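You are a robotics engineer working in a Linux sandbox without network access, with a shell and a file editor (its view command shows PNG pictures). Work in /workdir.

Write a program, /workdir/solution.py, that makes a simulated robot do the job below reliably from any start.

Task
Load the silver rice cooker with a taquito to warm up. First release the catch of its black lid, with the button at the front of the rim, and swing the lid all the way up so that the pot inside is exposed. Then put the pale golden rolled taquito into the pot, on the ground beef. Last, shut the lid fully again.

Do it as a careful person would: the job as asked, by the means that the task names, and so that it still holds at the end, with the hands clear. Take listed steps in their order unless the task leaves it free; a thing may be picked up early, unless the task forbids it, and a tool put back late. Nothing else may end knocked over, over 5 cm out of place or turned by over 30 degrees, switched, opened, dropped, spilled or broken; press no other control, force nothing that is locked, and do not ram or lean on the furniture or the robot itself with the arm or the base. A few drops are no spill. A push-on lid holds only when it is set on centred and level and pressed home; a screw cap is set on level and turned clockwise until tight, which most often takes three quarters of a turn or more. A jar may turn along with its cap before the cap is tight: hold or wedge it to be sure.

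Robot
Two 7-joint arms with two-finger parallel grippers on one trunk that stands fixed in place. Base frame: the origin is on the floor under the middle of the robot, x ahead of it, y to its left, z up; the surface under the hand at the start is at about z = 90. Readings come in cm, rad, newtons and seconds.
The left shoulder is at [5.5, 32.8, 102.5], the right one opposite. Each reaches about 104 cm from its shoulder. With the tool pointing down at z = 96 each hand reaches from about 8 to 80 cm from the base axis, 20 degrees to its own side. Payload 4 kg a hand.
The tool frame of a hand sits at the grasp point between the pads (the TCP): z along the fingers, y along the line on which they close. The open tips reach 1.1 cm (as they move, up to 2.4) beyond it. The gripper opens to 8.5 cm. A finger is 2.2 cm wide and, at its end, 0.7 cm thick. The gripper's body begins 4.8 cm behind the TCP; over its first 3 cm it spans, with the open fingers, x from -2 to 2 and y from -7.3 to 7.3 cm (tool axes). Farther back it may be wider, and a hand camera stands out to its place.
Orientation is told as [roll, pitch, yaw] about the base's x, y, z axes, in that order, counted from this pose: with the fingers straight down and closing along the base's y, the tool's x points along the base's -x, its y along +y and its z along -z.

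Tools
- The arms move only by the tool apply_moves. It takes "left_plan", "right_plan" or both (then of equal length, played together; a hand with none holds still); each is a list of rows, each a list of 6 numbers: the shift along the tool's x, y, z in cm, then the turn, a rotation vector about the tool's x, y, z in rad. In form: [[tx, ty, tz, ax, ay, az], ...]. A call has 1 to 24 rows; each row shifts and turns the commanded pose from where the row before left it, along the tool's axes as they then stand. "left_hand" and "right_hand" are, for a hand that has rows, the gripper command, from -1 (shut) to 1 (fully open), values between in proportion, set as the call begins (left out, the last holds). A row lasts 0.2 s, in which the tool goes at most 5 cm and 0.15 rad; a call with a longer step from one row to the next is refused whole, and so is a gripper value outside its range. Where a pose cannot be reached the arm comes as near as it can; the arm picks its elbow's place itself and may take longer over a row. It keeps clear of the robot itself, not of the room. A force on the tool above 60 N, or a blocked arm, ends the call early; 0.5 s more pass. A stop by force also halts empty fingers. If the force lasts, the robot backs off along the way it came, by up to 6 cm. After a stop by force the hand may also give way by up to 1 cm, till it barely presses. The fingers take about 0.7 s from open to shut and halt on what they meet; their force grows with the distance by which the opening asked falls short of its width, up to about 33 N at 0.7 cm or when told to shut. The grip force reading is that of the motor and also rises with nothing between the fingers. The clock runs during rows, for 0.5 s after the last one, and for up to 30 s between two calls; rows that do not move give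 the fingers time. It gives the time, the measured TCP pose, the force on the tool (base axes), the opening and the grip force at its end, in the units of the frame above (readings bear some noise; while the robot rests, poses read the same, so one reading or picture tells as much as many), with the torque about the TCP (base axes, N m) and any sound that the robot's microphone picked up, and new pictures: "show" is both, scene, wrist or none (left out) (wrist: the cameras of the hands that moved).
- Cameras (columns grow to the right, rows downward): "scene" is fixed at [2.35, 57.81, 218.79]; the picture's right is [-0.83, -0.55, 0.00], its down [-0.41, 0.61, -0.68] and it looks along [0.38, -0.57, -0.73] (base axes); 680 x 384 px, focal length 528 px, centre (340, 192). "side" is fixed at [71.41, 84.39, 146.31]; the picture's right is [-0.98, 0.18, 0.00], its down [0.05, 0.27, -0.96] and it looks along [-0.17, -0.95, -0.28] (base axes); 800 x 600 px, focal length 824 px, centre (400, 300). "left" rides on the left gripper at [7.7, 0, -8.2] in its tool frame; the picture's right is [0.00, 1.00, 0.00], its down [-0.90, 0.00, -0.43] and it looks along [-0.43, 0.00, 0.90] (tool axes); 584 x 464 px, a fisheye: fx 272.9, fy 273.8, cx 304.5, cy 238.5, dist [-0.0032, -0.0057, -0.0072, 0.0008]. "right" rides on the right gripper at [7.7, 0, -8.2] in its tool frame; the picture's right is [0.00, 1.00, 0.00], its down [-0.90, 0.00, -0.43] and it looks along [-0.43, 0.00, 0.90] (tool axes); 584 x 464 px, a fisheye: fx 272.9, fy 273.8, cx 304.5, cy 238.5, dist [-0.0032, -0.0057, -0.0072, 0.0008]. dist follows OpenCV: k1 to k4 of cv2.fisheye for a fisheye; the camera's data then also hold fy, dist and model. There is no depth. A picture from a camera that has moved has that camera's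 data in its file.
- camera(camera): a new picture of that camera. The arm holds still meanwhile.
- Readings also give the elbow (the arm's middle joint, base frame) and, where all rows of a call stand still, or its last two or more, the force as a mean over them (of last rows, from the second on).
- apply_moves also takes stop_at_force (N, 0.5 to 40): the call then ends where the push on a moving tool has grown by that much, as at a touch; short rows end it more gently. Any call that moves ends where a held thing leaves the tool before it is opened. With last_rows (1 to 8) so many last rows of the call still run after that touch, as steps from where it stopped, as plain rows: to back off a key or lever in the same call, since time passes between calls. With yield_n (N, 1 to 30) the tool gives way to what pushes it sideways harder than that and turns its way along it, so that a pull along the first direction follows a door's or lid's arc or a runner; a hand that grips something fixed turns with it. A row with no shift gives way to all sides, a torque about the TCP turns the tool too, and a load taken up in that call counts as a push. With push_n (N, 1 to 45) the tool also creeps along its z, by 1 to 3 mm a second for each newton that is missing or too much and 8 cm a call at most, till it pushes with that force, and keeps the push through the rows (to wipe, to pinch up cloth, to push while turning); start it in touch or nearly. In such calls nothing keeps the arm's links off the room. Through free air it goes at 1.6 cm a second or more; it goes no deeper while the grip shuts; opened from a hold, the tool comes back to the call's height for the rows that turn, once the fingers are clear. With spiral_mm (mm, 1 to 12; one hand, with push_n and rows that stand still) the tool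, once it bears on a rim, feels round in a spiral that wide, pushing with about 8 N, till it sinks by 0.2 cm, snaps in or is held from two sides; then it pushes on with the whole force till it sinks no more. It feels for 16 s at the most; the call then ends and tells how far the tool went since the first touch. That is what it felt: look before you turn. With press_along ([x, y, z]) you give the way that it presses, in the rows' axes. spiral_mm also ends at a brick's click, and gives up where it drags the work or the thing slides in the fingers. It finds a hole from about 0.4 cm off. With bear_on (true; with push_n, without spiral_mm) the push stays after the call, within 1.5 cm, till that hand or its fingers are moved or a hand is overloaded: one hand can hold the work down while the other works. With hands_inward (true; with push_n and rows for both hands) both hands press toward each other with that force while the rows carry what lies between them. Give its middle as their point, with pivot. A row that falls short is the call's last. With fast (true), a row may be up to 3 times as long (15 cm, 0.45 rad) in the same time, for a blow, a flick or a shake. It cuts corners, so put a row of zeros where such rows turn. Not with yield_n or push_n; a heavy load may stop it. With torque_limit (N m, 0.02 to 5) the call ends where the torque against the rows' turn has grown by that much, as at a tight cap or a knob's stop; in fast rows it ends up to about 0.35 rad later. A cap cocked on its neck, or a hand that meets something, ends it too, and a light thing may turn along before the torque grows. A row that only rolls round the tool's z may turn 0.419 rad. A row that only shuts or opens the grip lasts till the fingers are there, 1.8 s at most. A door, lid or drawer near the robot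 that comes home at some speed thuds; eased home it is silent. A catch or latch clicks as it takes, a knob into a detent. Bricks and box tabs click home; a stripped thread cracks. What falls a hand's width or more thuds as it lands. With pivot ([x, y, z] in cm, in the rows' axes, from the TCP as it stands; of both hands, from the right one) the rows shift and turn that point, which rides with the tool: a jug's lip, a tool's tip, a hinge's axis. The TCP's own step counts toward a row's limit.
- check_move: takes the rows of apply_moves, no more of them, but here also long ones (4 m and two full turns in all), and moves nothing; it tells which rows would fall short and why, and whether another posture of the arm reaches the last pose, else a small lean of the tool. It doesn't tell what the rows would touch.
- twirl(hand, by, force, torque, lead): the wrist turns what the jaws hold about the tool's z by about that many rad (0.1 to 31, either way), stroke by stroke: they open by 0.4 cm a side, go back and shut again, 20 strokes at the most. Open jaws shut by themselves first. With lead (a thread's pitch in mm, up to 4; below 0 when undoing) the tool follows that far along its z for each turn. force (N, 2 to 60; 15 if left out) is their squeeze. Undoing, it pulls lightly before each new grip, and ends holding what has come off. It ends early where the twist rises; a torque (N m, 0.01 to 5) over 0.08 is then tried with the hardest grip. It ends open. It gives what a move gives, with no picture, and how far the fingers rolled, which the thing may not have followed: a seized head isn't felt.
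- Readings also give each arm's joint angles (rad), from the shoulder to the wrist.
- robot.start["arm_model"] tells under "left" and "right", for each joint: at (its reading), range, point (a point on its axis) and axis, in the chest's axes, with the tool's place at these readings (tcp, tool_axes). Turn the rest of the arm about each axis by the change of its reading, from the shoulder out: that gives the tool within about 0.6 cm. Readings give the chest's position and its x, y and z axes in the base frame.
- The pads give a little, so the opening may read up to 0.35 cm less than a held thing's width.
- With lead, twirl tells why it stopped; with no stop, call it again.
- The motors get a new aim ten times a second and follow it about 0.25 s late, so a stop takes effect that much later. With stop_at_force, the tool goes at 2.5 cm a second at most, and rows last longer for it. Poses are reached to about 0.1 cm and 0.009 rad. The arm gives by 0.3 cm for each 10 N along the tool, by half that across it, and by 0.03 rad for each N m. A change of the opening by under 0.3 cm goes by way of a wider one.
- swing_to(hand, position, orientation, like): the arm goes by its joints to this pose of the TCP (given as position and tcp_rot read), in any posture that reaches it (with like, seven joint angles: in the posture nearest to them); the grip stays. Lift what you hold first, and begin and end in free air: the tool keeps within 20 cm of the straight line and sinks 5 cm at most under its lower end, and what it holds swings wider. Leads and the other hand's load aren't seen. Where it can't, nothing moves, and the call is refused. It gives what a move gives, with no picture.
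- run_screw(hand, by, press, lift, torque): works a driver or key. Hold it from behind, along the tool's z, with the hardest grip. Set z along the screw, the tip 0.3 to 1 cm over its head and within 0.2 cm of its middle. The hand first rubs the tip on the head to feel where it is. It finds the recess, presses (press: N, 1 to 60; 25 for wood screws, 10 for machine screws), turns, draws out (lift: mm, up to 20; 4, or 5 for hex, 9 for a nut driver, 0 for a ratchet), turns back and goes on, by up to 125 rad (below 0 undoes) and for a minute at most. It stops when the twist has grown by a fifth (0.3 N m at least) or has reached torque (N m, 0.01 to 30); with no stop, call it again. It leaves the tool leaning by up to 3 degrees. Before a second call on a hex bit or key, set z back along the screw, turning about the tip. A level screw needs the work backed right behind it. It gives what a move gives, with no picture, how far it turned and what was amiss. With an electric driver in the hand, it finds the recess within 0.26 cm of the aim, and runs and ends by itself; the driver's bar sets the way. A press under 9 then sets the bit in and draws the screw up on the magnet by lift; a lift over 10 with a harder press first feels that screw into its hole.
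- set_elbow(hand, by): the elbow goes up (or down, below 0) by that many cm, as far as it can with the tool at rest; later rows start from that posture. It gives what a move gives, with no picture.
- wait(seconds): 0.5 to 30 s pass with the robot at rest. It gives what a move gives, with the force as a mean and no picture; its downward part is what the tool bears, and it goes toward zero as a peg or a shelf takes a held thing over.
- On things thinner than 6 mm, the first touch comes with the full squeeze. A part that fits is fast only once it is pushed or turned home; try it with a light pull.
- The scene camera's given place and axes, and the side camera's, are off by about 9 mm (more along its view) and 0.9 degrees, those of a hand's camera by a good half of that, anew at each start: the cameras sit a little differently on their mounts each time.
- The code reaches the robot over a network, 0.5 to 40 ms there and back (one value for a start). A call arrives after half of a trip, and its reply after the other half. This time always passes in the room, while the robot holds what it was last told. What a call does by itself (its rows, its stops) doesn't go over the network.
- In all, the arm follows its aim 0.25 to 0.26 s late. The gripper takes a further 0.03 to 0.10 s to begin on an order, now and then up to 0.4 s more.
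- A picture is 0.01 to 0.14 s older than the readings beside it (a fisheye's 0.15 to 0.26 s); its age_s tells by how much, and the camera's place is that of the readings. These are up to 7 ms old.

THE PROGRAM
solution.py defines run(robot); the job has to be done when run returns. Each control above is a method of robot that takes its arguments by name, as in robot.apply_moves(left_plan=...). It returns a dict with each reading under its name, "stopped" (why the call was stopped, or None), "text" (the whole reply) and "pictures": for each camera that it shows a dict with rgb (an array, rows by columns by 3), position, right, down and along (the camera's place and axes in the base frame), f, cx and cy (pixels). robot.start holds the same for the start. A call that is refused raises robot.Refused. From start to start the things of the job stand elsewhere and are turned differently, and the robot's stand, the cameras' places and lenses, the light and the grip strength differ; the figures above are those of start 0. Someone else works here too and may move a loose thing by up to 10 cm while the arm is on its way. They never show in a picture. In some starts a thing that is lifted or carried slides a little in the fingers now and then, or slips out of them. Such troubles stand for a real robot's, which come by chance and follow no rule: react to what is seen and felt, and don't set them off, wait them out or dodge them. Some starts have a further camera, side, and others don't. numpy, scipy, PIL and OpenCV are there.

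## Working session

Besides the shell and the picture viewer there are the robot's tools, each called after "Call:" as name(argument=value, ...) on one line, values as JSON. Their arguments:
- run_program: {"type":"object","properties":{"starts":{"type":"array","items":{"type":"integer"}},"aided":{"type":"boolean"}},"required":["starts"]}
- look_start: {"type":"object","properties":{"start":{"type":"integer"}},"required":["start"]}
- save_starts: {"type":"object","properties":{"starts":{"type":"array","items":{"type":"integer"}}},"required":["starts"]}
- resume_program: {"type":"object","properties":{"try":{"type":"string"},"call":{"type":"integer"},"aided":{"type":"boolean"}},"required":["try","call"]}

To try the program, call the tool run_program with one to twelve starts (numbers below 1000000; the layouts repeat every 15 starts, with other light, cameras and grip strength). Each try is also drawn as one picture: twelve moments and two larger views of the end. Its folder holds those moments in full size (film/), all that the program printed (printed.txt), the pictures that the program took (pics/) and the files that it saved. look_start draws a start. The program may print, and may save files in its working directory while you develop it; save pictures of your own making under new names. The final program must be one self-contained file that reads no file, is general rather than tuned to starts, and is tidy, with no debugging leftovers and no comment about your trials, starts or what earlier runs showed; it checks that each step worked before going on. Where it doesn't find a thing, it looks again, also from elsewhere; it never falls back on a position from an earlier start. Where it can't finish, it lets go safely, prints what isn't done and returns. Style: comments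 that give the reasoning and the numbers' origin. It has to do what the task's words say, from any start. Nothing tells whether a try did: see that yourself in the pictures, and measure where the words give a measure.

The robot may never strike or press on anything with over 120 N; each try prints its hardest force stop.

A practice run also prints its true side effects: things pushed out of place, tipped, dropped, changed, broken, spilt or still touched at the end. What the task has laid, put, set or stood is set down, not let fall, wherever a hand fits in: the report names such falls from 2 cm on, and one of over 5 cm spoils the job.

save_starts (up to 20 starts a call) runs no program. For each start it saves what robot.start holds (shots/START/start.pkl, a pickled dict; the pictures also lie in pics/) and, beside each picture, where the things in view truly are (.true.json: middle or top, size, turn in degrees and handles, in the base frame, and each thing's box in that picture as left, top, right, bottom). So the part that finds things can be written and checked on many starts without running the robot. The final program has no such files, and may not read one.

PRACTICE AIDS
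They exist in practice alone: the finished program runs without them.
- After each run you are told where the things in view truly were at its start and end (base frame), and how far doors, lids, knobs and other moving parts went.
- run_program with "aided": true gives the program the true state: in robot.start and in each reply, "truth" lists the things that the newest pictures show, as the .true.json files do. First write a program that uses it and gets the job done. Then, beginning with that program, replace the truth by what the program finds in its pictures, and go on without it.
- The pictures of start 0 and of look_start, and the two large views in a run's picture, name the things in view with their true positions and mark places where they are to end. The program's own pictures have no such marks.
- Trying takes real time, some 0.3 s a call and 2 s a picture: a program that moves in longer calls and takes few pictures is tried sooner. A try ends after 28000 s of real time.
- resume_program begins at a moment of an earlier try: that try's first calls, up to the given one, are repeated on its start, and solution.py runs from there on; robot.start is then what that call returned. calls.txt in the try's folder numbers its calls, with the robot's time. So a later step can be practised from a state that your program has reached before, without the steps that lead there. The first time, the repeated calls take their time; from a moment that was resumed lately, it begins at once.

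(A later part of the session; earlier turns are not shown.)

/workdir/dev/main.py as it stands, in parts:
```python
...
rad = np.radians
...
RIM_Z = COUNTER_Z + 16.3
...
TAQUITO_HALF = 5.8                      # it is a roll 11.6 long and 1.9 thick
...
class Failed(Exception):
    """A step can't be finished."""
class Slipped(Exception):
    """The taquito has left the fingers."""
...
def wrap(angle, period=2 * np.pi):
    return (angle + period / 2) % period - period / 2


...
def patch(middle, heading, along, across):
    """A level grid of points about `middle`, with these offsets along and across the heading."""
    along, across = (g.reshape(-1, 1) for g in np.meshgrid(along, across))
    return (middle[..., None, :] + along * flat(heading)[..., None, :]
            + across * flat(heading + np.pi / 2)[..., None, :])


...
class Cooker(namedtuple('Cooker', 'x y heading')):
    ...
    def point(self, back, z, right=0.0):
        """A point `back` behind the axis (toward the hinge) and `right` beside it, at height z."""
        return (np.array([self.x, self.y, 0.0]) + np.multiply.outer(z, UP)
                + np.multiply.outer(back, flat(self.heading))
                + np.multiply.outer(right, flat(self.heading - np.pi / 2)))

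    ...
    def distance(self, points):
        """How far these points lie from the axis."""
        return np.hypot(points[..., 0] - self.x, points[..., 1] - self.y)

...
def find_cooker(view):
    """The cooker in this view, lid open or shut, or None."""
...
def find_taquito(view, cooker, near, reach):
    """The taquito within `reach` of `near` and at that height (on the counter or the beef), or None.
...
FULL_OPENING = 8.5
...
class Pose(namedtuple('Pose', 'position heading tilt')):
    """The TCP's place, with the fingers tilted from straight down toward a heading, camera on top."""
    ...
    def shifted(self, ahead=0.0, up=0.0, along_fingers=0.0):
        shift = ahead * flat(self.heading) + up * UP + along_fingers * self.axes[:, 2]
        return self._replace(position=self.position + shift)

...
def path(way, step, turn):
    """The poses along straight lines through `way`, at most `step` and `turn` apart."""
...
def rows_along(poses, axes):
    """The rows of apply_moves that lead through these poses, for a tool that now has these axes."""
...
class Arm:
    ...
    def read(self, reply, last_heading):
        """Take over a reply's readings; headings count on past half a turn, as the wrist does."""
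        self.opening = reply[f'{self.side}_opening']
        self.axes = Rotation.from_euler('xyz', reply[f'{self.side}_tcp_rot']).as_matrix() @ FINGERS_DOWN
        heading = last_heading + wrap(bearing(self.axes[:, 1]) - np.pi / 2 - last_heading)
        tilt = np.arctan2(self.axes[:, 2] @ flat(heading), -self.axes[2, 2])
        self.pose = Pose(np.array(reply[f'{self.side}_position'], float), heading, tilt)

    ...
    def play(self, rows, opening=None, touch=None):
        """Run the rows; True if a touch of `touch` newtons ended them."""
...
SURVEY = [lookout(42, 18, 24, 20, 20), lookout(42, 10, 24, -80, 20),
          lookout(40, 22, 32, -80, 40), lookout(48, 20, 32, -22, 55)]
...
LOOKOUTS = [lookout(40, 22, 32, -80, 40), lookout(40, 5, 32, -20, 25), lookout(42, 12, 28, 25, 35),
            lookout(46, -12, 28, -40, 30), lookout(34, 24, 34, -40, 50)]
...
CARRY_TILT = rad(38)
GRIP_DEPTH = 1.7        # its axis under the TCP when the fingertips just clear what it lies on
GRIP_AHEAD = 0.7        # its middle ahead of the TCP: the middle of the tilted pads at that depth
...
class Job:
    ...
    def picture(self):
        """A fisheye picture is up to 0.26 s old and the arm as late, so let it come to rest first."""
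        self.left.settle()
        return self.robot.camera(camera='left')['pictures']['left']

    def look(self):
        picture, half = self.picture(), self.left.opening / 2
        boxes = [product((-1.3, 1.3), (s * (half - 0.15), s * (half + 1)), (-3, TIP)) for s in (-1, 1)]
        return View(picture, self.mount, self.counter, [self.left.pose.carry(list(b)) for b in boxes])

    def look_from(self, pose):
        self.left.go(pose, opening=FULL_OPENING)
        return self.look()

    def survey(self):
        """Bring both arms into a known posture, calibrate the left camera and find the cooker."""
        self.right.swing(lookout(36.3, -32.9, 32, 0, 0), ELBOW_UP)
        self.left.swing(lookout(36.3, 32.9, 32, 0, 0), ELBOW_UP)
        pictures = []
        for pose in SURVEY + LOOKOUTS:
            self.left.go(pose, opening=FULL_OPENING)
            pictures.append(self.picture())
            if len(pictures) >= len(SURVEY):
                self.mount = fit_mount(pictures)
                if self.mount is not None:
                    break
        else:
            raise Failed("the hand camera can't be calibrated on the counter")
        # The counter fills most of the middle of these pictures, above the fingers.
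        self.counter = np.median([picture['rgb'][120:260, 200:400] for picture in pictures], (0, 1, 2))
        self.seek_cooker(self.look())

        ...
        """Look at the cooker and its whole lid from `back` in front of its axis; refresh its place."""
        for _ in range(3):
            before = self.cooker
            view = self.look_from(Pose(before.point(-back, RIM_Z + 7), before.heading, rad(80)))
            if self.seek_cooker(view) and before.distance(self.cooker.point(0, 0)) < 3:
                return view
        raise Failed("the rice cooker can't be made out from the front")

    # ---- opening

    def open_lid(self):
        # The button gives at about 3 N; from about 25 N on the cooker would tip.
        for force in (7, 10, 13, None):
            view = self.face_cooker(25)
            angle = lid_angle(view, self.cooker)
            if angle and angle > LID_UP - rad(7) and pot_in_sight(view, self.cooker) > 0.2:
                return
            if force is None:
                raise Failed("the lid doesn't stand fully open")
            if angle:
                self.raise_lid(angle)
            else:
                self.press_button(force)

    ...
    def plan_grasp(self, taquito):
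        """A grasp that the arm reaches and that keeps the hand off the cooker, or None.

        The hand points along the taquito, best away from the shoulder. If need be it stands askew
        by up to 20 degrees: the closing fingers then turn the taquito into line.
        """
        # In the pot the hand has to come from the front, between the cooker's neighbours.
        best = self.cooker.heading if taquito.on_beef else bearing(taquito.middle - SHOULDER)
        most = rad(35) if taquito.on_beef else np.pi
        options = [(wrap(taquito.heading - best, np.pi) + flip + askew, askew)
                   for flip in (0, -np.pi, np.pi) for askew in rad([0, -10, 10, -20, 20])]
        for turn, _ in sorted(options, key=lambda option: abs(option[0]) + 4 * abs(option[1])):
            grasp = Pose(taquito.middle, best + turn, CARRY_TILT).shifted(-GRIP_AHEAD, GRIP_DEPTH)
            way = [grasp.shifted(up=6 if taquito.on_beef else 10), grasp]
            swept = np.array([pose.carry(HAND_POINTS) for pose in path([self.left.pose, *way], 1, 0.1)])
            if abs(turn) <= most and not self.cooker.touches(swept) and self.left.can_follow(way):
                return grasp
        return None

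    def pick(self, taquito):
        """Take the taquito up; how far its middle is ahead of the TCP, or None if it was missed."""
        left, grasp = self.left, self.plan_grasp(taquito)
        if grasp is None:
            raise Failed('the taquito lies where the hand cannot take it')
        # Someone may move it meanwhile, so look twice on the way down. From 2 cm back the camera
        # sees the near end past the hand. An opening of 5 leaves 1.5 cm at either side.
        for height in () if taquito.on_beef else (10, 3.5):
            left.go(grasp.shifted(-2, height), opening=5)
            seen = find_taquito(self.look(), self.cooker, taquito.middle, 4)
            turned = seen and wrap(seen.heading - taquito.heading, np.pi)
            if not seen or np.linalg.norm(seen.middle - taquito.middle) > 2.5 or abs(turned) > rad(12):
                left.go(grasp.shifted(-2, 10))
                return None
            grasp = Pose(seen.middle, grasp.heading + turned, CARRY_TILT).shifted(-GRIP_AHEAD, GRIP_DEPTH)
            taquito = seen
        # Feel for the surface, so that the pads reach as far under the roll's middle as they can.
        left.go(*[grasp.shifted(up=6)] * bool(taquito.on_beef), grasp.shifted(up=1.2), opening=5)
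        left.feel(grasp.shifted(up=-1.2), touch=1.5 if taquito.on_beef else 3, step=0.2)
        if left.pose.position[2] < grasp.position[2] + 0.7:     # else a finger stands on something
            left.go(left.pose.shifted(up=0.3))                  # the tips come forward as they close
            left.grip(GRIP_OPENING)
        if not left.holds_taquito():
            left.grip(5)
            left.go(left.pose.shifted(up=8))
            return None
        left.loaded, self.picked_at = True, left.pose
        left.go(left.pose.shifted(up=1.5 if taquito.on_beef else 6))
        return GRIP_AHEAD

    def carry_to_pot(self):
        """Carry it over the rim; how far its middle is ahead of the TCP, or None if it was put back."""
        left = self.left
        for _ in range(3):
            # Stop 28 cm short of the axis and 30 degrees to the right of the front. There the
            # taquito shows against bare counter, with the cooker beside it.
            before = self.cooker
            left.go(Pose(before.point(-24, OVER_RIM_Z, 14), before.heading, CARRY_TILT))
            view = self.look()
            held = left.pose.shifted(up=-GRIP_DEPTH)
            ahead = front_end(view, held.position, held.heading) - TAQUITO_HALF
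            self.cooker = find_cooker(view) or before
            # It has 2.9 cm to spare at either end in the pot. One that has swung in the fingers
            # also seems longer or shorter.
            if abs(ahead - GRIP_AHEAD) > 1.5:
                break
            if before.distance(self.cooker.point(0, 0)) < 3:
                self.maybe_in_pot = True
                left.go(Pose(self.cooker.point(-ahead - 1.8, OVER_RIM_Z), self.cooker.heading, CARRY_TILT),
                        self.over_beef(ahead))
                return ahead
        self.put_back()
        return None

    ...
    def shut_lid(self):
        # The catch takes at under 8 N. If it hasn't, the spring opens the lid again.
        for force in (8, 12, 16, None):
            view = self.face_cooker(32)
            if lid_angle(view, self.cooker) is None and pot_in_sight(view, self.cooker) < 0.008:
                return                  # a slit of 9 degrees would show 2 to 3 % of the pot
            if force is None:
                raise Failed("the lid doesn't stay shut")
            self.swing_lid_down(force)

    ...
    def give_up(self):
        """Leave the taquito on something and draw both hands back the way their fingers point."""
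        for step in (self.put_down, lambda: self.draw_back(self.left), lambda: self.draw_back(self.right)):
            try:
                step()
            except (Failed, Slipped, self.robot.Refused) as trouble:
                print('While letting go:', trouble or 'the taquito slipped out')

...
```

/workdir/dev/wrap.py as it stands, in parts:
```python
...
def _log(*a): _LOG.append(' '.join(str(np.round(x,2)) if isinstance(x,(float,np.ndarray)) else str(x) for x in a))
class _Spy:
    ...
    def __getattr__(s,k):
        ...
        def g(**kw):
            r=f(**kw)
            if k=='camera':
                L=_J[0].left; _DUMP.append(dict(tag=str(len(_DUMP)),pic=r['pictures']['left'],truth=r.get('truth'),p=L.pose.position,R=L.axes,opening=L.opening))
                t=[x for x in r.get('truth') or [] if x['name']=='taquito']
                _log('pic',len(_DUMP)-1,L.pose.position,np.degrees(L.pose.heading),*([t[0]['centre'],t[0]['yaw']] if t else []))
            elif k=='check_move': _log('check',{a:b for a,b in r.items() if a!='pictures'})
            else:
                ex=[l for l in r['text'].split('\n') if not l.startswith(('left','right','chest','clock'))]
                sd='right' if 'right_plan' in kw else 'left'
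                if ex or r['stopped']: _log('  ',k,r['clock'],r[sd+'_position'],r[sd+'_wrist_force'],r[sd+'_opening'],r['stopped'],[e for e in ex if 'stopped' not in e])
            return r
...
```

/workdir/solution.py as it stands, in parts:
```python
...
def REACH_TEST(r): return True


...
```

```bash
cd /workdir; sed -n 280,520p dev/main.py
```

```text
    red, blue, light = view.colour
    warm = ramp(red - blue, 0.35, 0.5) * ramp(light + red, -1.0, -0.7)
    return view.sample(warm, mouth[cooker.distance(mouth) < POT_RADIUS]).mean()


class Taquito(namedtuple('Taquito', 'middle heading score')):
    """Where the taquito lies, and how well it was recognised (1 if clear on all sides)."""

    @property
    def on_beef(self):
        return self.middle[2] > BEEF_Z

    @property
    def ends(self):
        return patch(self.middle, self.heading, [-TAQUITO_HALF, TAQUITO_HALF], 0)


def find_taquito(view, cooker, near, reach):
    """The taquito within `reach` of `near` and at that height (on the counter or the beef), or None.

    It is a golden bar of the right size with bare counter, or darker beef, all round it.
    """
    red, blue, light = view.colour
    spots = patch(np.asarray(near, float), 0.0, around(0, reach, 0.6), around(0, reach, 0.6))
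    if near[2] > BEEF_Z:
        golden, bright = view.golden * ramp(light, -0.6, -0.1), light
        ground = 1 - golden
        spots = spots[cooker.distance(spots) < POT_RADIUS]
    else:
        golden, bright = view.golden, light + red
        ground = ramp(np.hypot(red, 0.6 * blue), 0.15, 0.09) * ramp(light, -1.5, -1.1) * (1 - golden)
        # Leave out what the cooker hides: its wall mirrors the room in light stripes.
        sight = spots + np.linspace(0, 0.5, 20)[:, None, None] * (view.eye - spots)
        spots = spots[~((cooker.distance(sight) < WALL_TOP[0]) & (sight[..., 2] < RIM_Z)).any(0)]
    spots = spots[view.sample(golden, spots) > 0.5]
    if not len(spots):
        return None

    def likeness(k, headings):
        def share(image, along, across):
            return view.sample(image, patch(spots[k], headings, along, across)).mean(-1)
        # Seen at a slant, the roll's outline is up to 1.3 cm larger than the roll. A side or an
        # end that touches something else only halves the score.
        spine, side, end = np.linspace(-5.2, 5.2, 11), TAQUITO_RADIUS + 1.4, TAQUITO_HALF + 2
        borders = [share(ground, spine, s * side) for s in (-1, 1)]
        borders += [share(ground, s * end, [-0.6, 0, 0.6]) for s in (-1, 1)]
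        brighter = share(bright, spine, 0) - share(bright, spine, [-side, side])
        return (ramp(share(golden, spine, 0), 0.5, 1) * ramp(brighter, 0.05, 0.2)
                * np.prod(0.5 + 0.5 * np.array(borders), 0))

    (k, heading), score = best_of(likeness, np.arange(len(spots)), rad(np.arange(0, 180, 6)))
    if score < 0.43:
        return None
    middle = spots[k]
    for _ in range(3):                  # settle on the centroid and long axis of the golden patch
        points = patch(middle, heading, around(0, TAQUITO_HALF + 1.5, 0.1), around(0, 1.8, 0.1))
        weights = view.sample(golden, points) ** 2
        middle = weights @ points / weights.sum()
        spread, axes = np.linalg.eigh(np.cov(points[:, :2].T, aweights=weights))
        heading = bearing(axes[:, 1])
    width, length = np.sqrt(12 * spread)    # the variance of a bar is its size squared over 12
    return Taquito(middle, heading, score) if width < 3.2 and length > 10.5 else None


def front_end(view, middle, heading):
    """How far ahead of `middle` the held taquito ends, seen against the counter."""
    ahead = np.arange(1.5, 13, 0.1)
    golden = view.sample(view.golden, patch(middle, heading, ahead, 0))
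    return ahead[np.argmax(np.cumsum(golden - 0.5))]


# ------------------------------------------------------------------------------------ moving

FINGERS_DOWN = np.diag([-1.0, 1.0, -1.0])   # the tool's axes at orientation [0, 0, 0]
FULL_OPENING = 8.5
TIP = 2.4                                   # the shut fingertips reach this far beyond the TCP
# The hand's outermost points in the tool's axes: fingertips, knuckles, camera, the bracket
# opposite it, and the wrist.
HAND_POINTS = np.array([*product((-1.1, 1.1), (-3.3, 3.3), (TIP,)),
                        *product((-2, 2), (-6.5, 0, 6.5), (-4.8, -7.8)),
                        *product((9.5,), (-2, 2), (-6.5, -10)),
                        *product((-5.6,), (-3, 3), (-8.3, -12.4)),
                        *product((-6, 6), (-6, 6), (-20, -31))])


class Pose(namedtuple('Pose', 'position heading tilt')):
    """The TCP's place, with the fingers tilted from straight down toward a heading, camera on top."""

    @property
    def axes(self):
        ahead, cos, sin = flat(self.heading), np.cos(self.tilt), np.sin(self.tilt)
        x, z = cos * ahead + sin * UP, sin * ahead - cos * UP
        return np.column_stack([x, np.cross(z, x), z])

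    def shifted(self, ahead=0.0, up=0.0, along_fingers=0.0):
        shift = ahead * flat(self.heading) + up * UP + along_fingers * self.axes[:, 2]
        return self._replace(position=self.position + shift)

    def carry(self, points):
        """Points given in the tool's axes, in the base frame."""
        return self.position + np.asarray(points) @ self.axes.T


def path(way, step, turn):
    """The poses along straight lines through `way`, at most `step` and `turn` apart."""
    poses = [way[0]]
    for a, b in zip(way, way[1:]):
        rows = max(np.linalg.norm(b.position - a.position) / step,
                   np.hypot(b.heading - a.heading, b.tilt - a.tilt) / turn)
        poses += [Pose(*(u + share * (v - u) for u, v in zip(a, b)))
                  for share in np.linspace(0, 1, int(rows) + 2)[1:]]
    return poses


def rows_along(poses, axes):
    """The rows of apply_moves that lead through these poses, for a tool that now has these axes."""
    rows = []
    for a, b in zip(poses, poses[1:]):
        turn = Rotation.from_matrix(axes.T @ b.axes).as_rotvec()
        rows.append(np.concatenate([axes.T @ (b.position - a.position), turn]).tolist())
        axes = b.axes
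    return rows


class Arm:
    """One arm, moved by poses. While it is `loaded`, a move that loses the load raises Slipped."""

    def __init__(self, robot, side):
        self.robot, self.side, self.loaded = robot, side, False
        self.read(robot.start, 0.0)

    def read(self, reply, last_heading):
        """Take over a reply's readings; headings count on past half a turn, as the wrist does."""
        self.opening = reply[f'{self.side}_opening']
        self.axes = Rotation.from_euler('xyz', reply[f'{self.side}_tcp_rot']).as_matrix() @ FINGERS_DOWN
        heading = last_heading + wrap(bearing(self.axes[:, 1]) - np.pi / 2 - last_heading)
        tilt = np.arctan2(self.axes[:, 2] @ flat(heading), -self.axes[2, 2])
        self.pose = Pose(np.array(reply[f'{self.side}_position'], float), heading, tilt)

    def holds_taquito(self):
        """The pads give, so the opening may read 0.35 cm less than the roll is thick."""
        return -0.45 < self.opening - 2 * TAQUITO_RADIUS < 0.7

    def play(self, rows, opening=None, touch=None):
        """Run the rows; True if a touch of `touch` newtons ended them."""
        extras = {} if touch is None else {'stop_at_force': touch}
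        if opening is not None:
            extras[f'{self.side}_hand'] = 2 * opening / FULL_OPENING - 1
        for k in range(0, len(rows), 24):
            reply = self.robot.apply_moves(**{f'{self.side}_plan': rows[k:k + 24]}, **extras)
            self.read(reply, self.pose.heading)
            if reply['stopped'] and self.loaded:
                self.settle()           # empty fingers need a moment to close on nothing
            if self.loaded and not self.holds_taquito():
                self.loaded = False
                raise Slipped
            if reply['stopped'] and touch is None:
                raise Failed(f"the {self.side} arm was stopped: {reply['stopped']}")
            if reply['stopped']:
                return True
        return False

    def go(self, *way, opening=None, step=4.0):
        """Go through these poses. Small errors add up over a long way, so mend what is left."""
        for _ in range(3):
            self.play(rows_along(path([self.pose, *way], step, 0.13), self.axes), opening)
            miss = np.linalg.norm(self.pose.position - way[-1].position)
            turn = Rotation.from_matrix(self.axes.T @ way[-1].axes).magnitude()
            if miss < 0.4 and turn < 0.03:
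                return
            way, opening = way[-1:], None
        if miss > 1 or turn > 0.1:
            raise Failed(f"the {self.side} hand can't reach {way[-1].position.round()}")

    def feel(self, *way, touch, step=0.25):
        """Go slowly through these poses till the push grows by `touch` newtons; True if it did."""
        return self.play(rows_along(path([self.pose, *way], step, 0.13), self.axes), touch=touch)

    def grip(self, opening):
        """The fingers take 0.7 s and may begin 0.5 s late: five rows and the 0.5 s after them do."""
        self.play([[0] * 6] * 5, opening)

    def settle(self):
        self.read(self.robot.wait(seconds=0.5), self.pose.heading)

    def swing(self, pose, like):
        """Go by the joints, into the posture nearest to the joint angles `like`."""
        orientation = Rotation.from_matrix(pose.axes @ FINGERS_DOWN).as_euler('xyz').tolist()
        reply = self.robot.swing_to(hand=self.side, position=pose.position.tolist(),
                                    orientation=orientation, like=like)
        self.read(reply, pose.heading)
        if reply['stopped']:
            raise Failed(f"the {self.side} arm was stopped: {reply['stopped']}")

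    def can_follow(self, way):
        rows = rows_along(path([self.pose, *way], 15, 0.6), self.axes)
        return len(rows) <= 24 and REACH_TEST(self.robot.check_move(**{f'{self.side}_plan': rows}))


# ------------------------------------------------------------------------------------ the job

def lookout(x, y, height, heading, tilt):
    return Pose(np.array([x, y, COUNTER_Z + height], float), rad(heading), rad(tilt))


SHOULDER = np.array([5.5, 32.8, 102.5])     # the left one, given with the robot
ELBOW_UP = [0, 0, 0, 1.3, 0, 1.84, 0]       # fingers down, every roll joint in mid-range
# Places to look from, near the robot and higher than the shut cooker. Their headings, tilts and
# heights differ, as fit_mount needs. The survey ends facing the back of the counter.
SURVEY = [lookout(42, 18, 24, 20, 20), lookout(42, 10, 24, -80, 20),
          lookout(40, 22, 32, -80, 40), lookout(48, 20, 32, -22, 55)]
# The first of these sees the counter in front of the robot past the fingers; the others fill in.
LOOKOUTS = [lookout(40, 22, 32, -80, 40), lookout(40, 5, 32, -20, 25), lookout(42, 12, 28, 25, 35),
            lookout(46, -12, 28, -40, 30), lookout(34, 24, 34, -40, 50)]

# The taquito lies level along the hand's heading, so it is laid at the tilt it was picked with.
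# With less tilt the arm runs out of reach over the pot; with more the hand comes down on the rim.
CARRY_TILT = rad(38)
GRIP_DEPTH = 1.7        # its axis under the TCP when the fingertips just clear what it lies on
GRIP_AHEAD = 0.7        # its middle ahead of the TCP: the middle of the tilted pads at that depth
GRIP_OPENING = 1.2      # 0.7 under its thickness gives the full squeeze, and tells if it is gone
OVER_RIM_Z = RIM_Z + 1.7 + TAQUITO_RADIUS + GRIP_DEPTH     # 1.7 to spare, in case it slides down


class Job:
    def __init__(self, robot):
        self.robot, self.left, self.right = robot, Arm(robot, 'left'), Arm(robot, 'right')
        self.mount = self.counter = self.cooker = None
        self.picked_at = None           # the hand's pose where it last took the taquito
        self.maybe_in_pot = False

    def picture(self):
        """A fisheye picture is up to 0.26 s old and the arm as late, so let it come to rest first."""
        self.left.settle()
        return self.robot.camera(camera='left')['pictures']['left']

    def look(self):
        picture, half = self.picture(), self.left.opening / 2
        boxes = [product((-1.3, 1.3), (s * (half - 0.15), s * (half + 1)), (-3, TIP)) for s in (-1, 1)]
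        return View(picture, self.mount, self.counter, [self.left.pose.carry(list(b)) for b in boxes])
```

```bash
cd /workdir; sed -i 's/wrap(bearing(self.axes\[:, 1\]) - np.pi \/ 2 - last_heading)/wrap(bearing(self.axes[:, 1]) + np.pi \/ 2 - last_heading)/' dev/main.py; grep -n "bearing(self.axes" dev/main.py
cat > dev/build.sh <<'E'
#!/bin/bash
cd /workdir
{ cat dev/main.py; echo; echo "def REACH_TEST(r): return True"; cat dev/wrap.py; [ -n "$1" ] && cat "$1"; true; } > solution.py
python3 -m py_compile solution.py
E
chmod +x dev/build.sh; dev/build.sh
```

```text
415:        heading = last_heading + wrap(bearing(self.axes[:, 1]) + np.pi / 2 - last_heading)
```

Call:
run_program(starts=[3], aided=true)

```text
start 3: the program ran to its end; ended at 84 s after 56 calls; force stops 0; side effects: none; picture: runs/009_start3/film.png
truly, at the start (base frame, cm): rice cooker lid middle [72.6, 6.7, 108.1], turned to 1.2 degrees (shut 0.0, open 91.0); taquito middle [43.0, 17.0, 90.9], turned 68.0 degrees; black air fryer plug middle [49.0, -53.8, 106.2], turned -180.0 degrees; cooking spoon middle [60.5, -26.5, 91.5], turned 68.0 degrees; small bowl middle [52.0, 54.5, 92.0], turned -90.0 degrees; lid release button middle [63.5, 13.0, 102.8], slid to -0.0 (shut 0.0, open 0.4); potato wedge bag middle [65.8, 32.1, 92.0]; black air fryer heat dial middle [86.1, -31.8, 114.9], turned to 0.0 degrees (shut 0.0, open 240.0); black air fryer timer dial middle [86.1, -41.8, 114.9], turned to 0.0 degrees (shut 0.0, open 240.0); cook button middle [66.0, -2.1, 96.3], slid to -0.0 (shut 0.0, open 0.2); warm button middle [69.3, -3.7, 96.3], slid to -0.0 (shut 0.0, open 0.2); black air fryer cord middle [78.6, -53.2, 91.7]; taco shell middle [55.2, 67.3, 93.2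], turned 4.0 degrees
truly, at the end (base frame, cm): rice cooker lid middle [83.5, -0.7, 116.6], turned to 91.0 degrees (shut 0.0, open 91.0); taquito middle [72.2, 7.1, 103.2], turned 148.0 degrees; inner pot middle [72.5, 6.8, 99.8], turned -124.0 degrees; lid release button middle [63.5, 13.0, 102.8], slid to -0.0 (shut 0.0, open 0.4); black air fryer plug middle [49.0, -53.8, 106.2], turned -180.0 degrees; potato wedge bag middle [65.8, 32.1, 92.0]; small bowl middle [52.0, 54.5, 92.0], turned -90.0 degrees; rice cooker middle [73.0, 6.4, 98.2], turned -124.0 degrees; orange air fryer heat dial middle [82.4, 30.8, 116.7], turned to 0.0 degrees (shut 0.0, open 240.0); cook button middle [66.0, -2.1, 96.3], slid to -0.0 (shut 0.0, open 0.2); orange air fryer timer dial middle [85.3, 18.4, 116.7], turned to 0.0 degrees (shut 0.0, open 240.0); warm button middle [69.3, -3.7, 96.3], slid to -0.0 (shut 0.0, open 0.2); cooking spoon middle [60.5, -26.5, 91.5], turned 68.0 degrees
truly, parts that move: rice cooker lid turns from 0 (shut) to 91 (open) degrees: 1.2 at the start, 1.2 to 91 on the way, 91 at the end; lid release button slides from 0 (shut) to 4 (open) mm: -0 at the start, -0 to 3 on the way, -0 at the end; black air fryer heat dial turns from 0 (shut) to 240 (open) degrees: 0 at the start, 0 to 0 on the way, 0 at the end; black air fryer timer dial turns from 0 (shut) to 240 (open) degrees: 0 at the start, 0 to 0 on the way, 0 at the end; cook button slides from 0 (shut) to 2 (open) mm: -0 at the start, -0 to -0 on the way, -0 at the end; warm button slides from 0 (shut) to 2 (open) mm: -0 at the start, -0 to -0 on the way, -0 at the end; orange air fryer heat dial turns from 0 (shut) to 240 (open) degrees: 0 at the start, 0 to 0 on the way, 0 at the end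; orange air fryer timer dial turns from 0 (shut) to 240 (open) degrees: 0 at the start, 0 to 0 on the way, 0 at the end
Gave up: the left hand can't reach [ 45.  24. 113.]. Not done: shut the lid.
```

```bash
cd /workdir; cat runs/009_start3/log.txt | cut -c1-600; cat runs/009_start3/calls.txt | cut -c1-150 | tail -60
```

```text
pic 0 [ 41.92  18.13 113.86] 20.28 [43.0, 17.0, 90.9] 68.0
pic 1 [ 42.23   9.96 114.07] -79.85 [43.0, 17.0, 90.9] 68.0
pic 2 [ 40.1   22.01 121.91] -79.93 [43.0, 17.0, 90.9] 68.0
pic 3 [ 47.96  20.01 122.14] -22.33 [43.0, 17.0, 90.9] 68.0
  fit_mount [ 0.5   0.22 -0.76  0.    0.    0.  ]
pic 4 [ 47.96  20.01 122.13] -22.33 [43.0, 17.0, 90.9] 68.0
  find_cooker 72.5 6.65 -0.6
pic 5 [ 51.93  20.81 113.25] -34.22 [43.0, 17.0, 90.9] 68.0
  find_cooker 72.5 6.7 -0.6
  lid_angle None
   apply_moves 38.0 [61.16, 14.56, 102.65] [-1.8, 1.2, 0.5] 0.0 stopped in row 10 (left hand): the force on the tool changed by as much as was asked; the commanded pose now lies on the row's line, as far along as the tool got ['heard: click']
pic 6 [ 51.62  21.   113.29] -34.81 [43.0, 17.0, 90.9] 68.0
  find_cooker 72.5 6.7 -0.6
  lid_angle 1.58
  pot_in_sight 0.61
pic 7 [ 40.09  21.97 121.83] -79.96 [43.0, 17.0, 90.9] 68.0
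  find_taquito [42.95 16.93 90.95] 1.18 1.0
check {'stopped': None, 'text': 'every row is in reach', 'every row is in reach': '', 'truth': [{'name': 'rice cooker lid', 'centre': [83.5, -0.7, 116.6], 'handles': [[86.9, -3.1, 118.5]], 'moves': 'turns', 'axis': [0.57, 0.82, 0.0], 'pivot': [81.5, 0.6, 105.7], 'now': 91.0, 'shut_open': [0.0, 91.0]}, {'name': 'taquito', 'centre': [43.0, 17.0, 90.9], 'size': [11.6, 2.0, 1.8], 'yaw': 68.0, 'tilt': 0, 'foot_top_z': [90.0, 91.8]}, {'name': 'inner pot', 'centre': [72.5, 6.8, 99.8], 'size': [18.8, 18.8, 12.4], 'yaw': -124.0, 'tilt': 0, 'foot_top_z': [93.6, 105.9]}, {'name': 'black air fryer plug', 
pic 8 [ 44.1   19.4  102.54] -112.04 [43.0, 17.0, 90.9] 68.0
  find_taquito [42.9  16.98 90.95] 1.19 1.0
pic 9 [43.91 19.5  96.2 ] -112.04 [43.0, 17.0, 90.9] 68.0
  find_taquito [42.88 17.01 90.95] 1.19 1.0
   apply_moves 53.3 [42.99, 17.47, 92.32] [-0.3, -0.5, 0.9] 5.0 stopped in row 10 (left hand): the force on the tool changed by as much as was asked; the commanded pose now lies on the row's line, as far along as the tool got []
pic 10 [ 44.81   8.53 110.67] -34.33 [45.3, 8.2, 109.0] 145.0
  front_end 6.6
  find_cooker 72.45 6.8 -0.56
   apply_moves 67.0 [71.73, 7.33, 104.85] [-0.6, 0.3, 1.5] 2.0 stopped in row 15 (left hand): the force on the tool changed by as much as was asked; the commanded pose now lies on the row's line, as far along as the tool got []
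pic 11 [ 63.87  11.98 113.39] -31.56 [72.2, 7.1, 103.2] 148.0
  find_taquito [ 72.75   6.62 103.25] 2.61 0.9
1 8.8 s swing_to
2 16.2 s swing_to
3 17.9 s apply_moves
4 18.9 s wait
5 18.9 s camera
6 22.2 s apply_moves
7 23.2 s wait
8 23.2 s camera
9 24.5 s apply_moves
10 25.5 s wait
11 25.5 s camera
12 27.8 s apply_moves
13 28.9 s wait
14 28.9 s camera
15 30.6 s wait
16 30.6 s camera
17 33.2 s apply_moves
18 34.2 s wait
19 34.2 s camera
20 35.6 s apply_moves
21 38.0 s apply_moves
22 38.9 s apply_moves
23 40.3 s apply_moves
24 41.3 s wait
25 41.3 s camera
26 43.9 s apply_moves
27 44.9 s wait
28 44.9 s camera
29 45.7 s check_move
30 47.2 s apply_moves
31 48.2 s wait
32 48.2 s camera
33 49.1 s apply_moves
34 50.1 s wait
35 50.1 s camera
36 50.9 s apply_moves
37 53.3 s apply_moves
38 54.0 s apply_moves
39 56.1 s apply_moves
40 57.1 s apply_moves
41 60.2 s apply_moves
42 61.2 s wait
43 61.2 s camera
44 63.6 s apply_moves
45 67.0 s apply_moves
46 68.1 s wait
47 69.8 s apply_moves
48 70.7 s apply_moves
49 71.9 s apply_moves
50 72.9 s wait
51 72.9 s camera
52 76.1 s apply_moves
53 76.8 s apply_moves
54 77.8 s apply_moves
55 80.3 s apply_moves
56 83.5 s apply_moves
```

View /workdir/runs/009_start3/film.png

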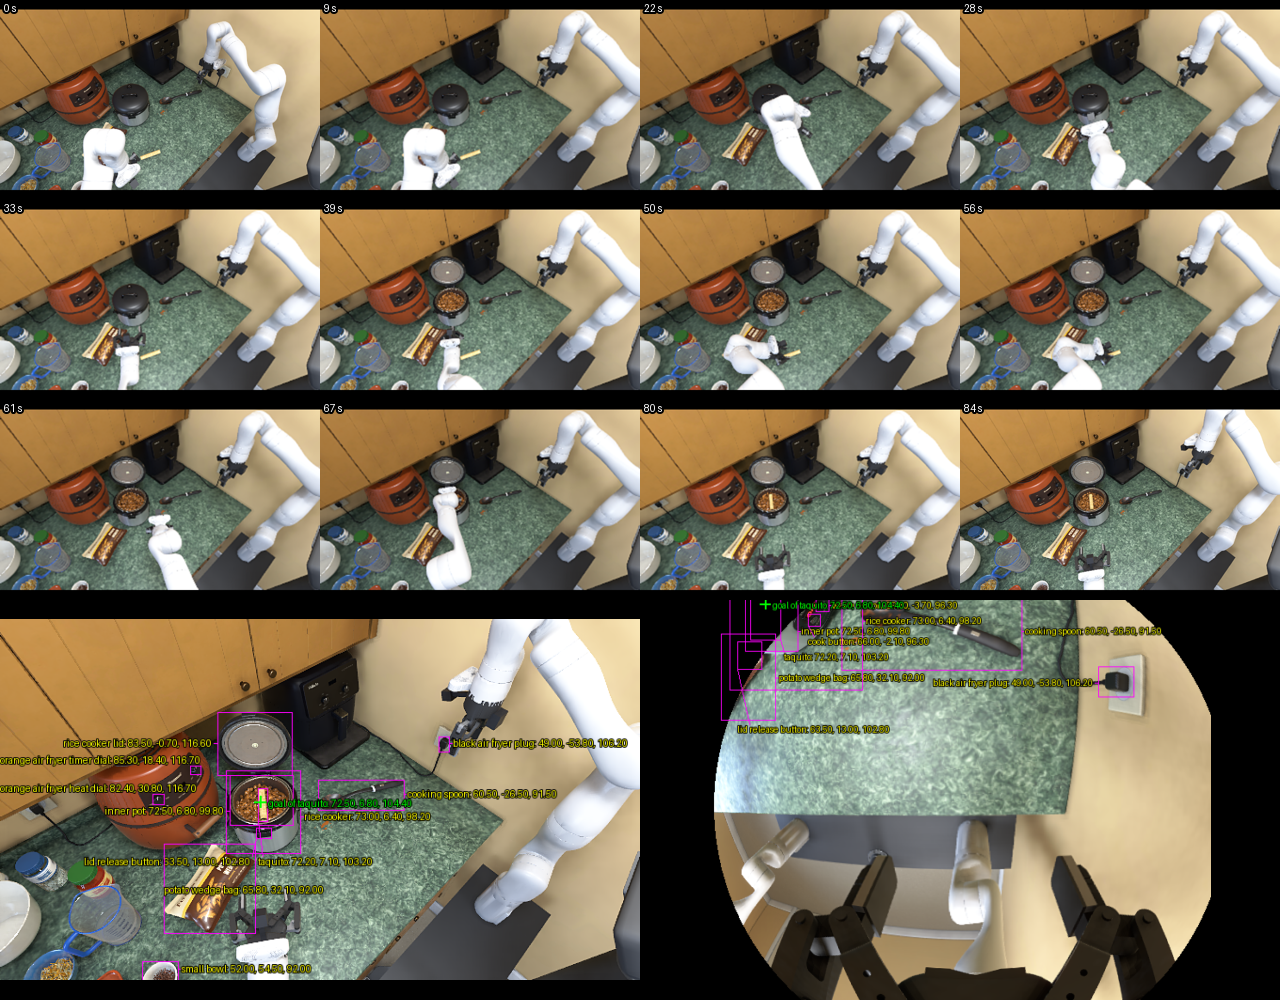

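```bash
cd /workdir; cat > dev/ed1.py <<'E'
import re
s=open('dev/main.py').read()
def rep(a,b):
    global s
    assert s.count(a)==1,(s.count(a),a)
    s=s.replace(a,b)
rep('''    def go(self, *way, opening=None, step=4.0):
        """Go through these poses. Small errors add up over a long way, so mend what is left."""
        for _ in range(3):
            self.play(rows_along(path([self.pose, *way], step, 0.13), self.axes), opening)
''','''    def rows(self, way, step=4.0, turn=0.13):
        """The rows of apply_moves from here through these poses; a row may go 5 cm and 0.15 rad."""
        poses, axes, rows = path([self.pose, *way], step, turn), self.axes, []
        for a, b in zip(poses, poses[1:]):
            rotation = Rotation.from_matrix(axes.T @ b.axes).as_rotvec()
            rows.append(np.concatenate([axes.T @ (b.position - a.position), rotation]).tolist())
            axes = b.axes
        return rows

    def go_near(self, *way, opening=None):
        """Go through these poses, or as near to them as the arm reaches."""
        self.play(self.rows(way), opening)

    def go(self, *way, opening=None):
        """Go through these poses and arrive. Small errors add up on the way, so mend what is left."""
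        for _ in range(3):
            self.go_near(*way, opening=opening)
''')
rep('''        return self.play(rows_along(path([self.pose, *way], step, 0.13), self.axes), touch=touch)
''','''        return self.play(self.rows(way, step), touch=touch)
''')
rep('''        rows = rows_along(path([self.pose, *way], 15, 0.6), self.axes)
        return len(rows) <= 24 and REACH_TEST(self.robot.check_move(**{f'{self.side}_plan': rows}))
''','''        reply = self.robot.check_move(**{f'{self.side}_plan': self.rows(way, 15, 0.6)})
        return 'every row is in reach' in reply['text']
''')
a=s.index('def rows_along'); b=s.index('class Arm:')
s=s[:a]+s[b:]
rep('''        self.left.go(pose, opening=FULL_OPENING)
        return self.look()
''','''        self.left.go_near(pose, opening=FULL_OPENING)
        return self.look()
''')
rep('''            self.left.go(pose, opening=FULL_OPENING)
            pictures.append(self.picture())
''','''            self.left.go_near(pose, opening=FULL_OPENING)
            pictures.append(self.picture())
''')
a=s.index('        self.seek_cooker(self.look())'); b=s.index('    # ---- opening')
s=s[:a]+'''        self.seek_cooker()

    def seek_cooker(self):
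        for pose in SURVEY[-1:] + LOOKOUTS:
            cooker = find_cooker(self.look_from(pose))
            if cooker:
                self.cooker = cooker
                return
        raise Failed('the rice cooker is not to be seen')

    def face_cooker(self):
        """Look at the cooker and its whole lid from the front, and refresh its place.

        25 cm from the axis the fingers are well clear of the lid; farther back the arm is cramped.
        """
        for _ in range(3):
            before = self.cooker
            view = self.look_from(Pose(before.point(-25, RIM_Z + 8), before.heading, rad(76)))
            seen = find_cooker(view)
            if not seen:
                self.seek_cooker()
                continue
            self.cooker = seen
            if before.distance(seen.point(0, 0)) < 3:
                return view
        raise Failed("the rice cooker can't be made out from the front")

'''+s[b:]
rep('self.face_cooker(25)','self.face_cooker()')
rep('self.face_cooker(32)','self.face_cooker()')
rep('''            self.cooker = find_cooker(view) or before
''','''            seen = find_cooker(view)
            if seen and before.distance(seen.point(0, 0)) > 0.8:    # else the front view is better
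                self.cooker = seen
''')
rep('''        left.go(*[grasp.shifted(up=6)] * bool(taquito.on_beef), grasp.shifted(up=1.2), opening=5)
''','''        left.go(grasp.shifted(up=1.2), opening=5)
''')
rep('''        # Someone may move it meanwhile, so look twice on the way down. From 2 cm back the camera
        # sees the near end past the hand. An opening of 5 leaves 1.5 cm at either side.
        for height in () if taquito.on_beef else (10, 3.5):
            left.go(grasp.shifted(-2, height), opening=5)
            seen = find_taquito(self.look(), self.cooker, taquito.middle, 4)
            turned = seen and wrap(seen.heading - taquito.heading, np.pi)
            if not seen or np.linalg.norm(seen.middle - taquito.middle) > 2.5 or abs(turned) > rad(12):
                left.go(grasp.shifted(-2, 10))
                return None
            grasp = Pose(seen.middle, grasp.heading + turned, CARRY_TILT).shifted(-GRIP_AHEAD, GRIP_DEPTH)
            taquito = seen
''','''        # An opening of 5 leaves 1.5 cm at either side.
        if taquito.on_beef:
            left.go(grasp.shifted(up=6), opening=5)
        else:
            # Someone may move it meanwhile, so look twice on the way down. From 2 cm back the
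            # camera sees the near end past the hand.
            for height in (10, 3.5):
                left.go(grasp.shifted(-2, height), opening=5)
                seen = find_taquito(self.look(), self.cooker, taquito.middle, 4)
                if not (seen and seen.lies_like(taquito)):
                    left.go(grasp.shifted(-2, 10))
                    return None
                grasp = grasp_of(seen, grasp.heading + wrap(seen.heading - taquito.heading, np.pi))
                taquito = seen
''')
rep('''        left.go(grasp.shifted(up=1.2), opening=5)
''','''        left.go(grasp.shifted(up=1.2))
''')
rep('''            grasp = Pose(taquito.middle, best + turn, CARRY_TILT).shifted(-GRIP_AHEAD, GRIP_DEPTH)
''','''            grasp = grasp_of(taquito, best + turn)
''')
rep('''# 1.7 to spare, in case it slides down

''','''# 1.7 to spare, in case it slides down


def grasp_of(taquito, heading):
    return Pose(taquito.middle, heading, CARRY_TILT).shifted(-GRIP_AHEAD, GRIP_DEPTH)

''')
rep('''        return patch(self.middle, self.heading, [-TAQUITO_HALF, TAQUITO_HALF], 0)
''','''        return patch(self.middle, self.heading, [-TAQUITO_HALF, TAQUITO_HALF], 0)

    def lies_like(self, other):
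        """Whether two sightings differ so little that one plan for the grasp serves both."""
        return (np.linalg.norm(self.middle - other.middle) < 2.5
                and abs(wrap(self.heading - other.heading, np.pi)) < rad(12))
''')
rep('''                raise Slipped
''','''                raise Slipped('the taquito slipped out of the fingers')
''')
rep('''print('While letting go:', trouble or 'the taquito slipped out')''','''print(f'While letting go: {trouble}.')''')
open('dev/main.py','w').write(s)
w=open('dev/wrap.py').read()
w=w.replace("_log('check',{a:b for a,b in r.items() if a!='pictures'})","_log('check',r['text'][:300].replace('\\n',' | '))")
w=w.replace("r['stopped'],[e for","(r['stopped'] or '')[:70],[e for")
open('dev/wrap.py','w').write(w)
E
python3 dev/ed1.py; cat > dev/build.sh <<'E'
#!/bin/bash
cd /workdir
{ cat dev/main.py; cat dev/wrap.py; [ -n "$1" ] && cat "$1"; true; } > solution.py
python3 -m py_compile solution.py
E
dev/build.sh
```

```text
(no output)
```

Call:
run_program(starts=[3,0,14], aided=true)

```text
start 3: the program ran to its end; ended at 110 s after 68 calls; force stops 0; side effects: none; picture: runs/010_start3/film.png
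truly, at the start (base frame, cm): rice cooker lid middle [72.6, 6.7, 108.1], turned to 1.2 degrees (shut 0.0, open 91.0); taquito middle [43.0, 17.0, 90.9], turned 68.0 degrees; black air fryer plug middle [49.0, -53.8, 106.2], turned -180.0 degrees; cooking spoon middle [60.5, -26.5, 91.5], turned 68.0 degrees; small bowl middle [52.0, 54.5, 92.0], turned -90.0 degrees; lid release button middle [63.5, 13.0, 102.8], slid to -0.0 (shut 0.0, open 0.4); potato wedge bag middle [65.8, 32.1, 92.0]; black air fryer heat dial middle [86.1, -31.8, 114.9], turned to 0.0 degrees (shut 0.0, open 240.0); black air fryer timer dial middle [86.1, -41.8, 114.9], turned to 0.0 degrees (shut 0.0, open 240.0); cook button middle [66.0, -2.1, 96.3], slid to -0.0 (shut 0.0, open 0.2); warm button middle [69.3, -3.7, 96.3], slid to -0.0 (shut 0.0, open 0.2); black air fryer cord middle [78.6, -53.2, 91.7]; taco shell middle [55.2, 67.3, 93.2], turned 4.0 degrees
truly, at the end (base frame, cm): rice cooker lid middle [72.6, 6.7, 108.1], turned to 1.2 degrees (shut 0.0, open 91.0); taquito middle [72.3, 6.8, 103.3], turned 146.0 degrees; lid release button middle [63.5, 13.0, 102.8], slid to -0.0 (shut 0.0, open 0.4); potato wedge bag middle [65.8, 32.1, 92.0]; rice cooker middle [73.0, 6.4, 98.2], turned -124.0 degrees; orange air fryer heat dial middle [82.4, 30.8, 116.7], turned to 0.0 degrees (shut 0.0, open 240.0); orange air fryer timer dial middle [85.3, 18.4, 116.7], turned to 0.0 degrees (shut 0.0, open 240.0); cooking spoon middle [60.5, -26.5, 91.5], turned 68.0 degrees; small bowl middle [52.0, 54.5, 92.0], turned -90.0 degrees; orange air fryer basket middle [92.5, 26.6, 100.2], turned -77.0 degrees; black air fryer heat dial middle [86.1, -31.8, 114.9], turned to 0.0 degrees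 (shut 0.0, open 240.0)
truly, parts that move: rice cooker lid turns from 0 (shut) to 91 (open) degrees: 1.2 at the start, -0 to 91 on the way, 1.2 at the end; lid release button slides from 0 (shut) to 4 (open) mm: -0 at the start, -0 to 3.1 on the way, -0 at the end; black air fryer heat dial turns from 0 (shut) to 240 (open) degrees: 0 at the start, 0 to 0 on the way, 0 at the end; black air fryer timer dial turns from 0 (shut) to 240 (open) degrees: 0 at the start, 0 to 0 on the way, 0 at the end; cook button slides from 0 (shut) to 2 (open) mm: -0 at the start, -0 to -0 on the way, -0 at the end; warm button slides from 0 (shut) to 2 (open) mm: -0 at the start, -0 to -0 on the way, -0 at the end; orange air fryer heat dial turns from 0 (shut) to 240 (open) degrees: 0 at the start, 0 to 0 on the way, 0 at the end; orange air fryer timer dial turns from 0 (shut) to 240 (open) degrees: 0 at the start, 0 to 0 on the way, 0 at the end
Done: the taquito lies on the beef and the lid is shut.

start 0: the program ran to its end; ended at 124 s after 76 calls; force stops 0; side effects: none; picture: runs/010_start0/film.png
truly, at the start (base frame, cm): rice cooker lid middle [77.6, 1.7, 108.1], turned to 1.2 degrees (shut 0.0, open 91.0); taquito middle [37.0, -26.6, 90.9], turned -80.0 degrees; black air fryer plug middle [54.0, -58.8, 106.2], turned -180.0 degrees; small bowl middle [57.0, 49.5, 92.0], turned -90.0 degrees; cooking spoon middle [65.5, -31.5, 91.5], turned 68.0 degrees; packet drawer middle [44.6, -38.9, 74.2], slid to 0.0 (shut 0.0, open 34.0); potato wedge bag middle [70.8, 27.1, 92.0]; lid release button middle [68.5, 8.0, 102.8], slid to -0.0 (shut 0.0, open 0.4); taco shell middle [60.2, 62.3, 93.2], turned 4.0 degrees
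truly, at the end (base frame, cm): rice cooker lid middle [77.6, 1.7, 108.1], turned to 1.2 degrees (shut 0.0, open 91.0); taquito middle [77.5, 2.0, 103.1], turned -32.0 degrees; lid release button middle [68.5, 8.0, 102.8], slid to -0.0 (shut 0.0, open 0.4); potato wedge bag middle [70.8, 27.1, 92.0]; rice cooker middle [78.0, 1.4, 98.2], turned -124.0 degrees; orange air fryer heat dial middle [87.4, 25.8, 116.7], turned to 0.0 degrees (shut 0.0, open 240.0); orange air fryer timer dial middle [90.3, 13.4, 116.7], turned to 0.0 degrees (shut 0.0, open 240.0); cooking spoon middle [65.5, -31.5, 91.5], turned 68.0 degrees; small bowl middle [57.0, 49.5, 92.0], turned -90.0 degrees; orange air fryer basket middle [97.5, 21.6, 100.2], turned -77.0 degrees; black air fryer heat dial middle [91.1, -36.8, 114.9], turned to 0.0 degrees (shut 0.0, open 240.0); linen drawer middle [44.6, 3.4, 74.2], slid to 0.0 (shut 0.0, open 34.0)
truly, parts that move: rice cooker lid turns from 0 (shut) to 91 (open) degrees: 1.2 at the start, -0 to 91 on the way, 1.2 at the end; packet drawer slides from 0 (shut) to 340 (open) mm: 0 at the start, 0 to 0 on the way, 0 at the end; lid release button slides from 0 (shut) to 4 (open) mm: -0 at the start, -0 to 3.2 on the way, -0 at the end; cook button slides from 0 (shut) to 2 (open) mm: -0 at the start, -0 to -0 on the way, -0 at the end; orange air fryer heat dial turns from 0 (shut) to 240 (open) degrees: 0 at the start, 0 to 0 on the way, 0 at the end; orange air fryer timer dial turns from 0 (shut) to 240 (open) degrees: 0 at the start, 0 to 0 on the way, 0 at the end; black air fryer heat dial turns from 0 (shut) to 240 (open) degrees: 0 at the start, 0 to 0 on the way, 0 at the end; black air fryer timer dial turns from 0 (shut) to 240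 (open) degrees: 0 at the start, 0 to 0 on the way, 0 at the end
Done: the taquito lies on the beef and the lid is shut.

start 14: the program ran to its end; ended at 116 s after 65 calls; force stops 0; side effects: none; picture: runs/010_start14/film.png
truly, at the start (base frame, cm): rice cooker lid middle [77.6, 1.7, 108.1], turned to 1.2 degrees (shut 0.0, open 91.0); taquito middle [42.6, -11.7, 90.9], turned 44.0 degrees; black air fryer plug middle [54.0, -58.8, 106.2], turned -180.0 degrees; small bowl middle [57.0, 49.5, 92.0], turned -90.0 degrees; cooking spoon middle [65.5, -31.5, 91.5], turned 68.0 degrees; packet drawer middle [44.6, -38.9, 74.2], slid to 0.0 (shut 0.0, open 34.0); potato wedge bag middle [70.8, 27.1, 92.0]; utensil drawer middle [44.6, 45.6, 74.2], slid to 0.0 (shut 0.0, open 34.0); lid release button middle [68.5, 8.0, 102.8], slid to -0.0 (shut 0.0, open 0.4); taco shell middle [60.2, 62.3, 93.2], turned 4.0 degrees
truly, at the end (base frame, cm): rice cooker lid middle [77.6, 1.7, 108.1], turned to 1.2 degrees (shut 0.0, open 91.0); taquito middle [77.3, 2.1, 103.2], turned 148.0 degrees; lid release button middle [68.5, 8.0, 102.8], slid to -0.0 (shut 0.0, open 0.4); potato wedge bag middle [70.8, 27.1, 92.0]; rice cooker middle [78.0, 1.4, 98.2], turned -125.0 degrees; orange air fryer heat dial middle [87.4, 25.8, 116.7], turned to 0.0 degrees (shut 0.0, open 240.0); orange air fryer timer dial middle [90.3, 13.4, 116.7], turned to 0.0 degrees (shut 0.0, open 240.0); cooking spoon middle [65.5, -31.5, 91.5], turned 68.0 degrees; orange air fryer basket middle [97.5, 21.6, 100.2], turned -77.0 degrees; small bowl middle [57.0, 49.5, 92.0], turned -90.0 degrees; black air fryer heat dial middle [91.1, -36.8, 114.9], turned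 to 0.0 degrees (shut 0.0, open 240.0); linen drawer middle [44.6, 3.4, 74.2], slid to 0.0 (shut 0.0, open 34.0)
truly, parts that move: rice cooker lid turns from 0 (shut) to 91 (open) degrees: 1.2 at the start, -0 to 91 on the way, 1.2 at the end; packet drawer slides from 0 (shut) to 340 (open) mm: 0 at the start, 0 to 0 on the way, 0 at the end; utensil drawer slides from 0 (shut) to 340 (open) mm: 0 at the start, 0 to 0 on the way, 0 at the end; lid release button slides from 0 (shut) to 4 (open) mm: -0 at the start, -0 to 3.2 on the way, -0 at the end; linen drawer slides from 0 (shut) to 340 (open) mm: 0 at the start, 0 to 0 on the way, 0 at the end; cook button slides from 0 (shut) to 2 (open) mm: -0 at the start, -0 to -0 on the way, -0 at the end; orange air fryer heat dial turns from 0 (shut) to 240 (open) degrees: 0 at the start, 0 to 0 on the way, 0 at the end; orange air fryer timer dial turns from 0 (shut) to 240 (open) degrees: 0 at the start, 0 to 0 on the way, 0 at the end
Done: the taquito lies on the beef and the lid is shut.
```

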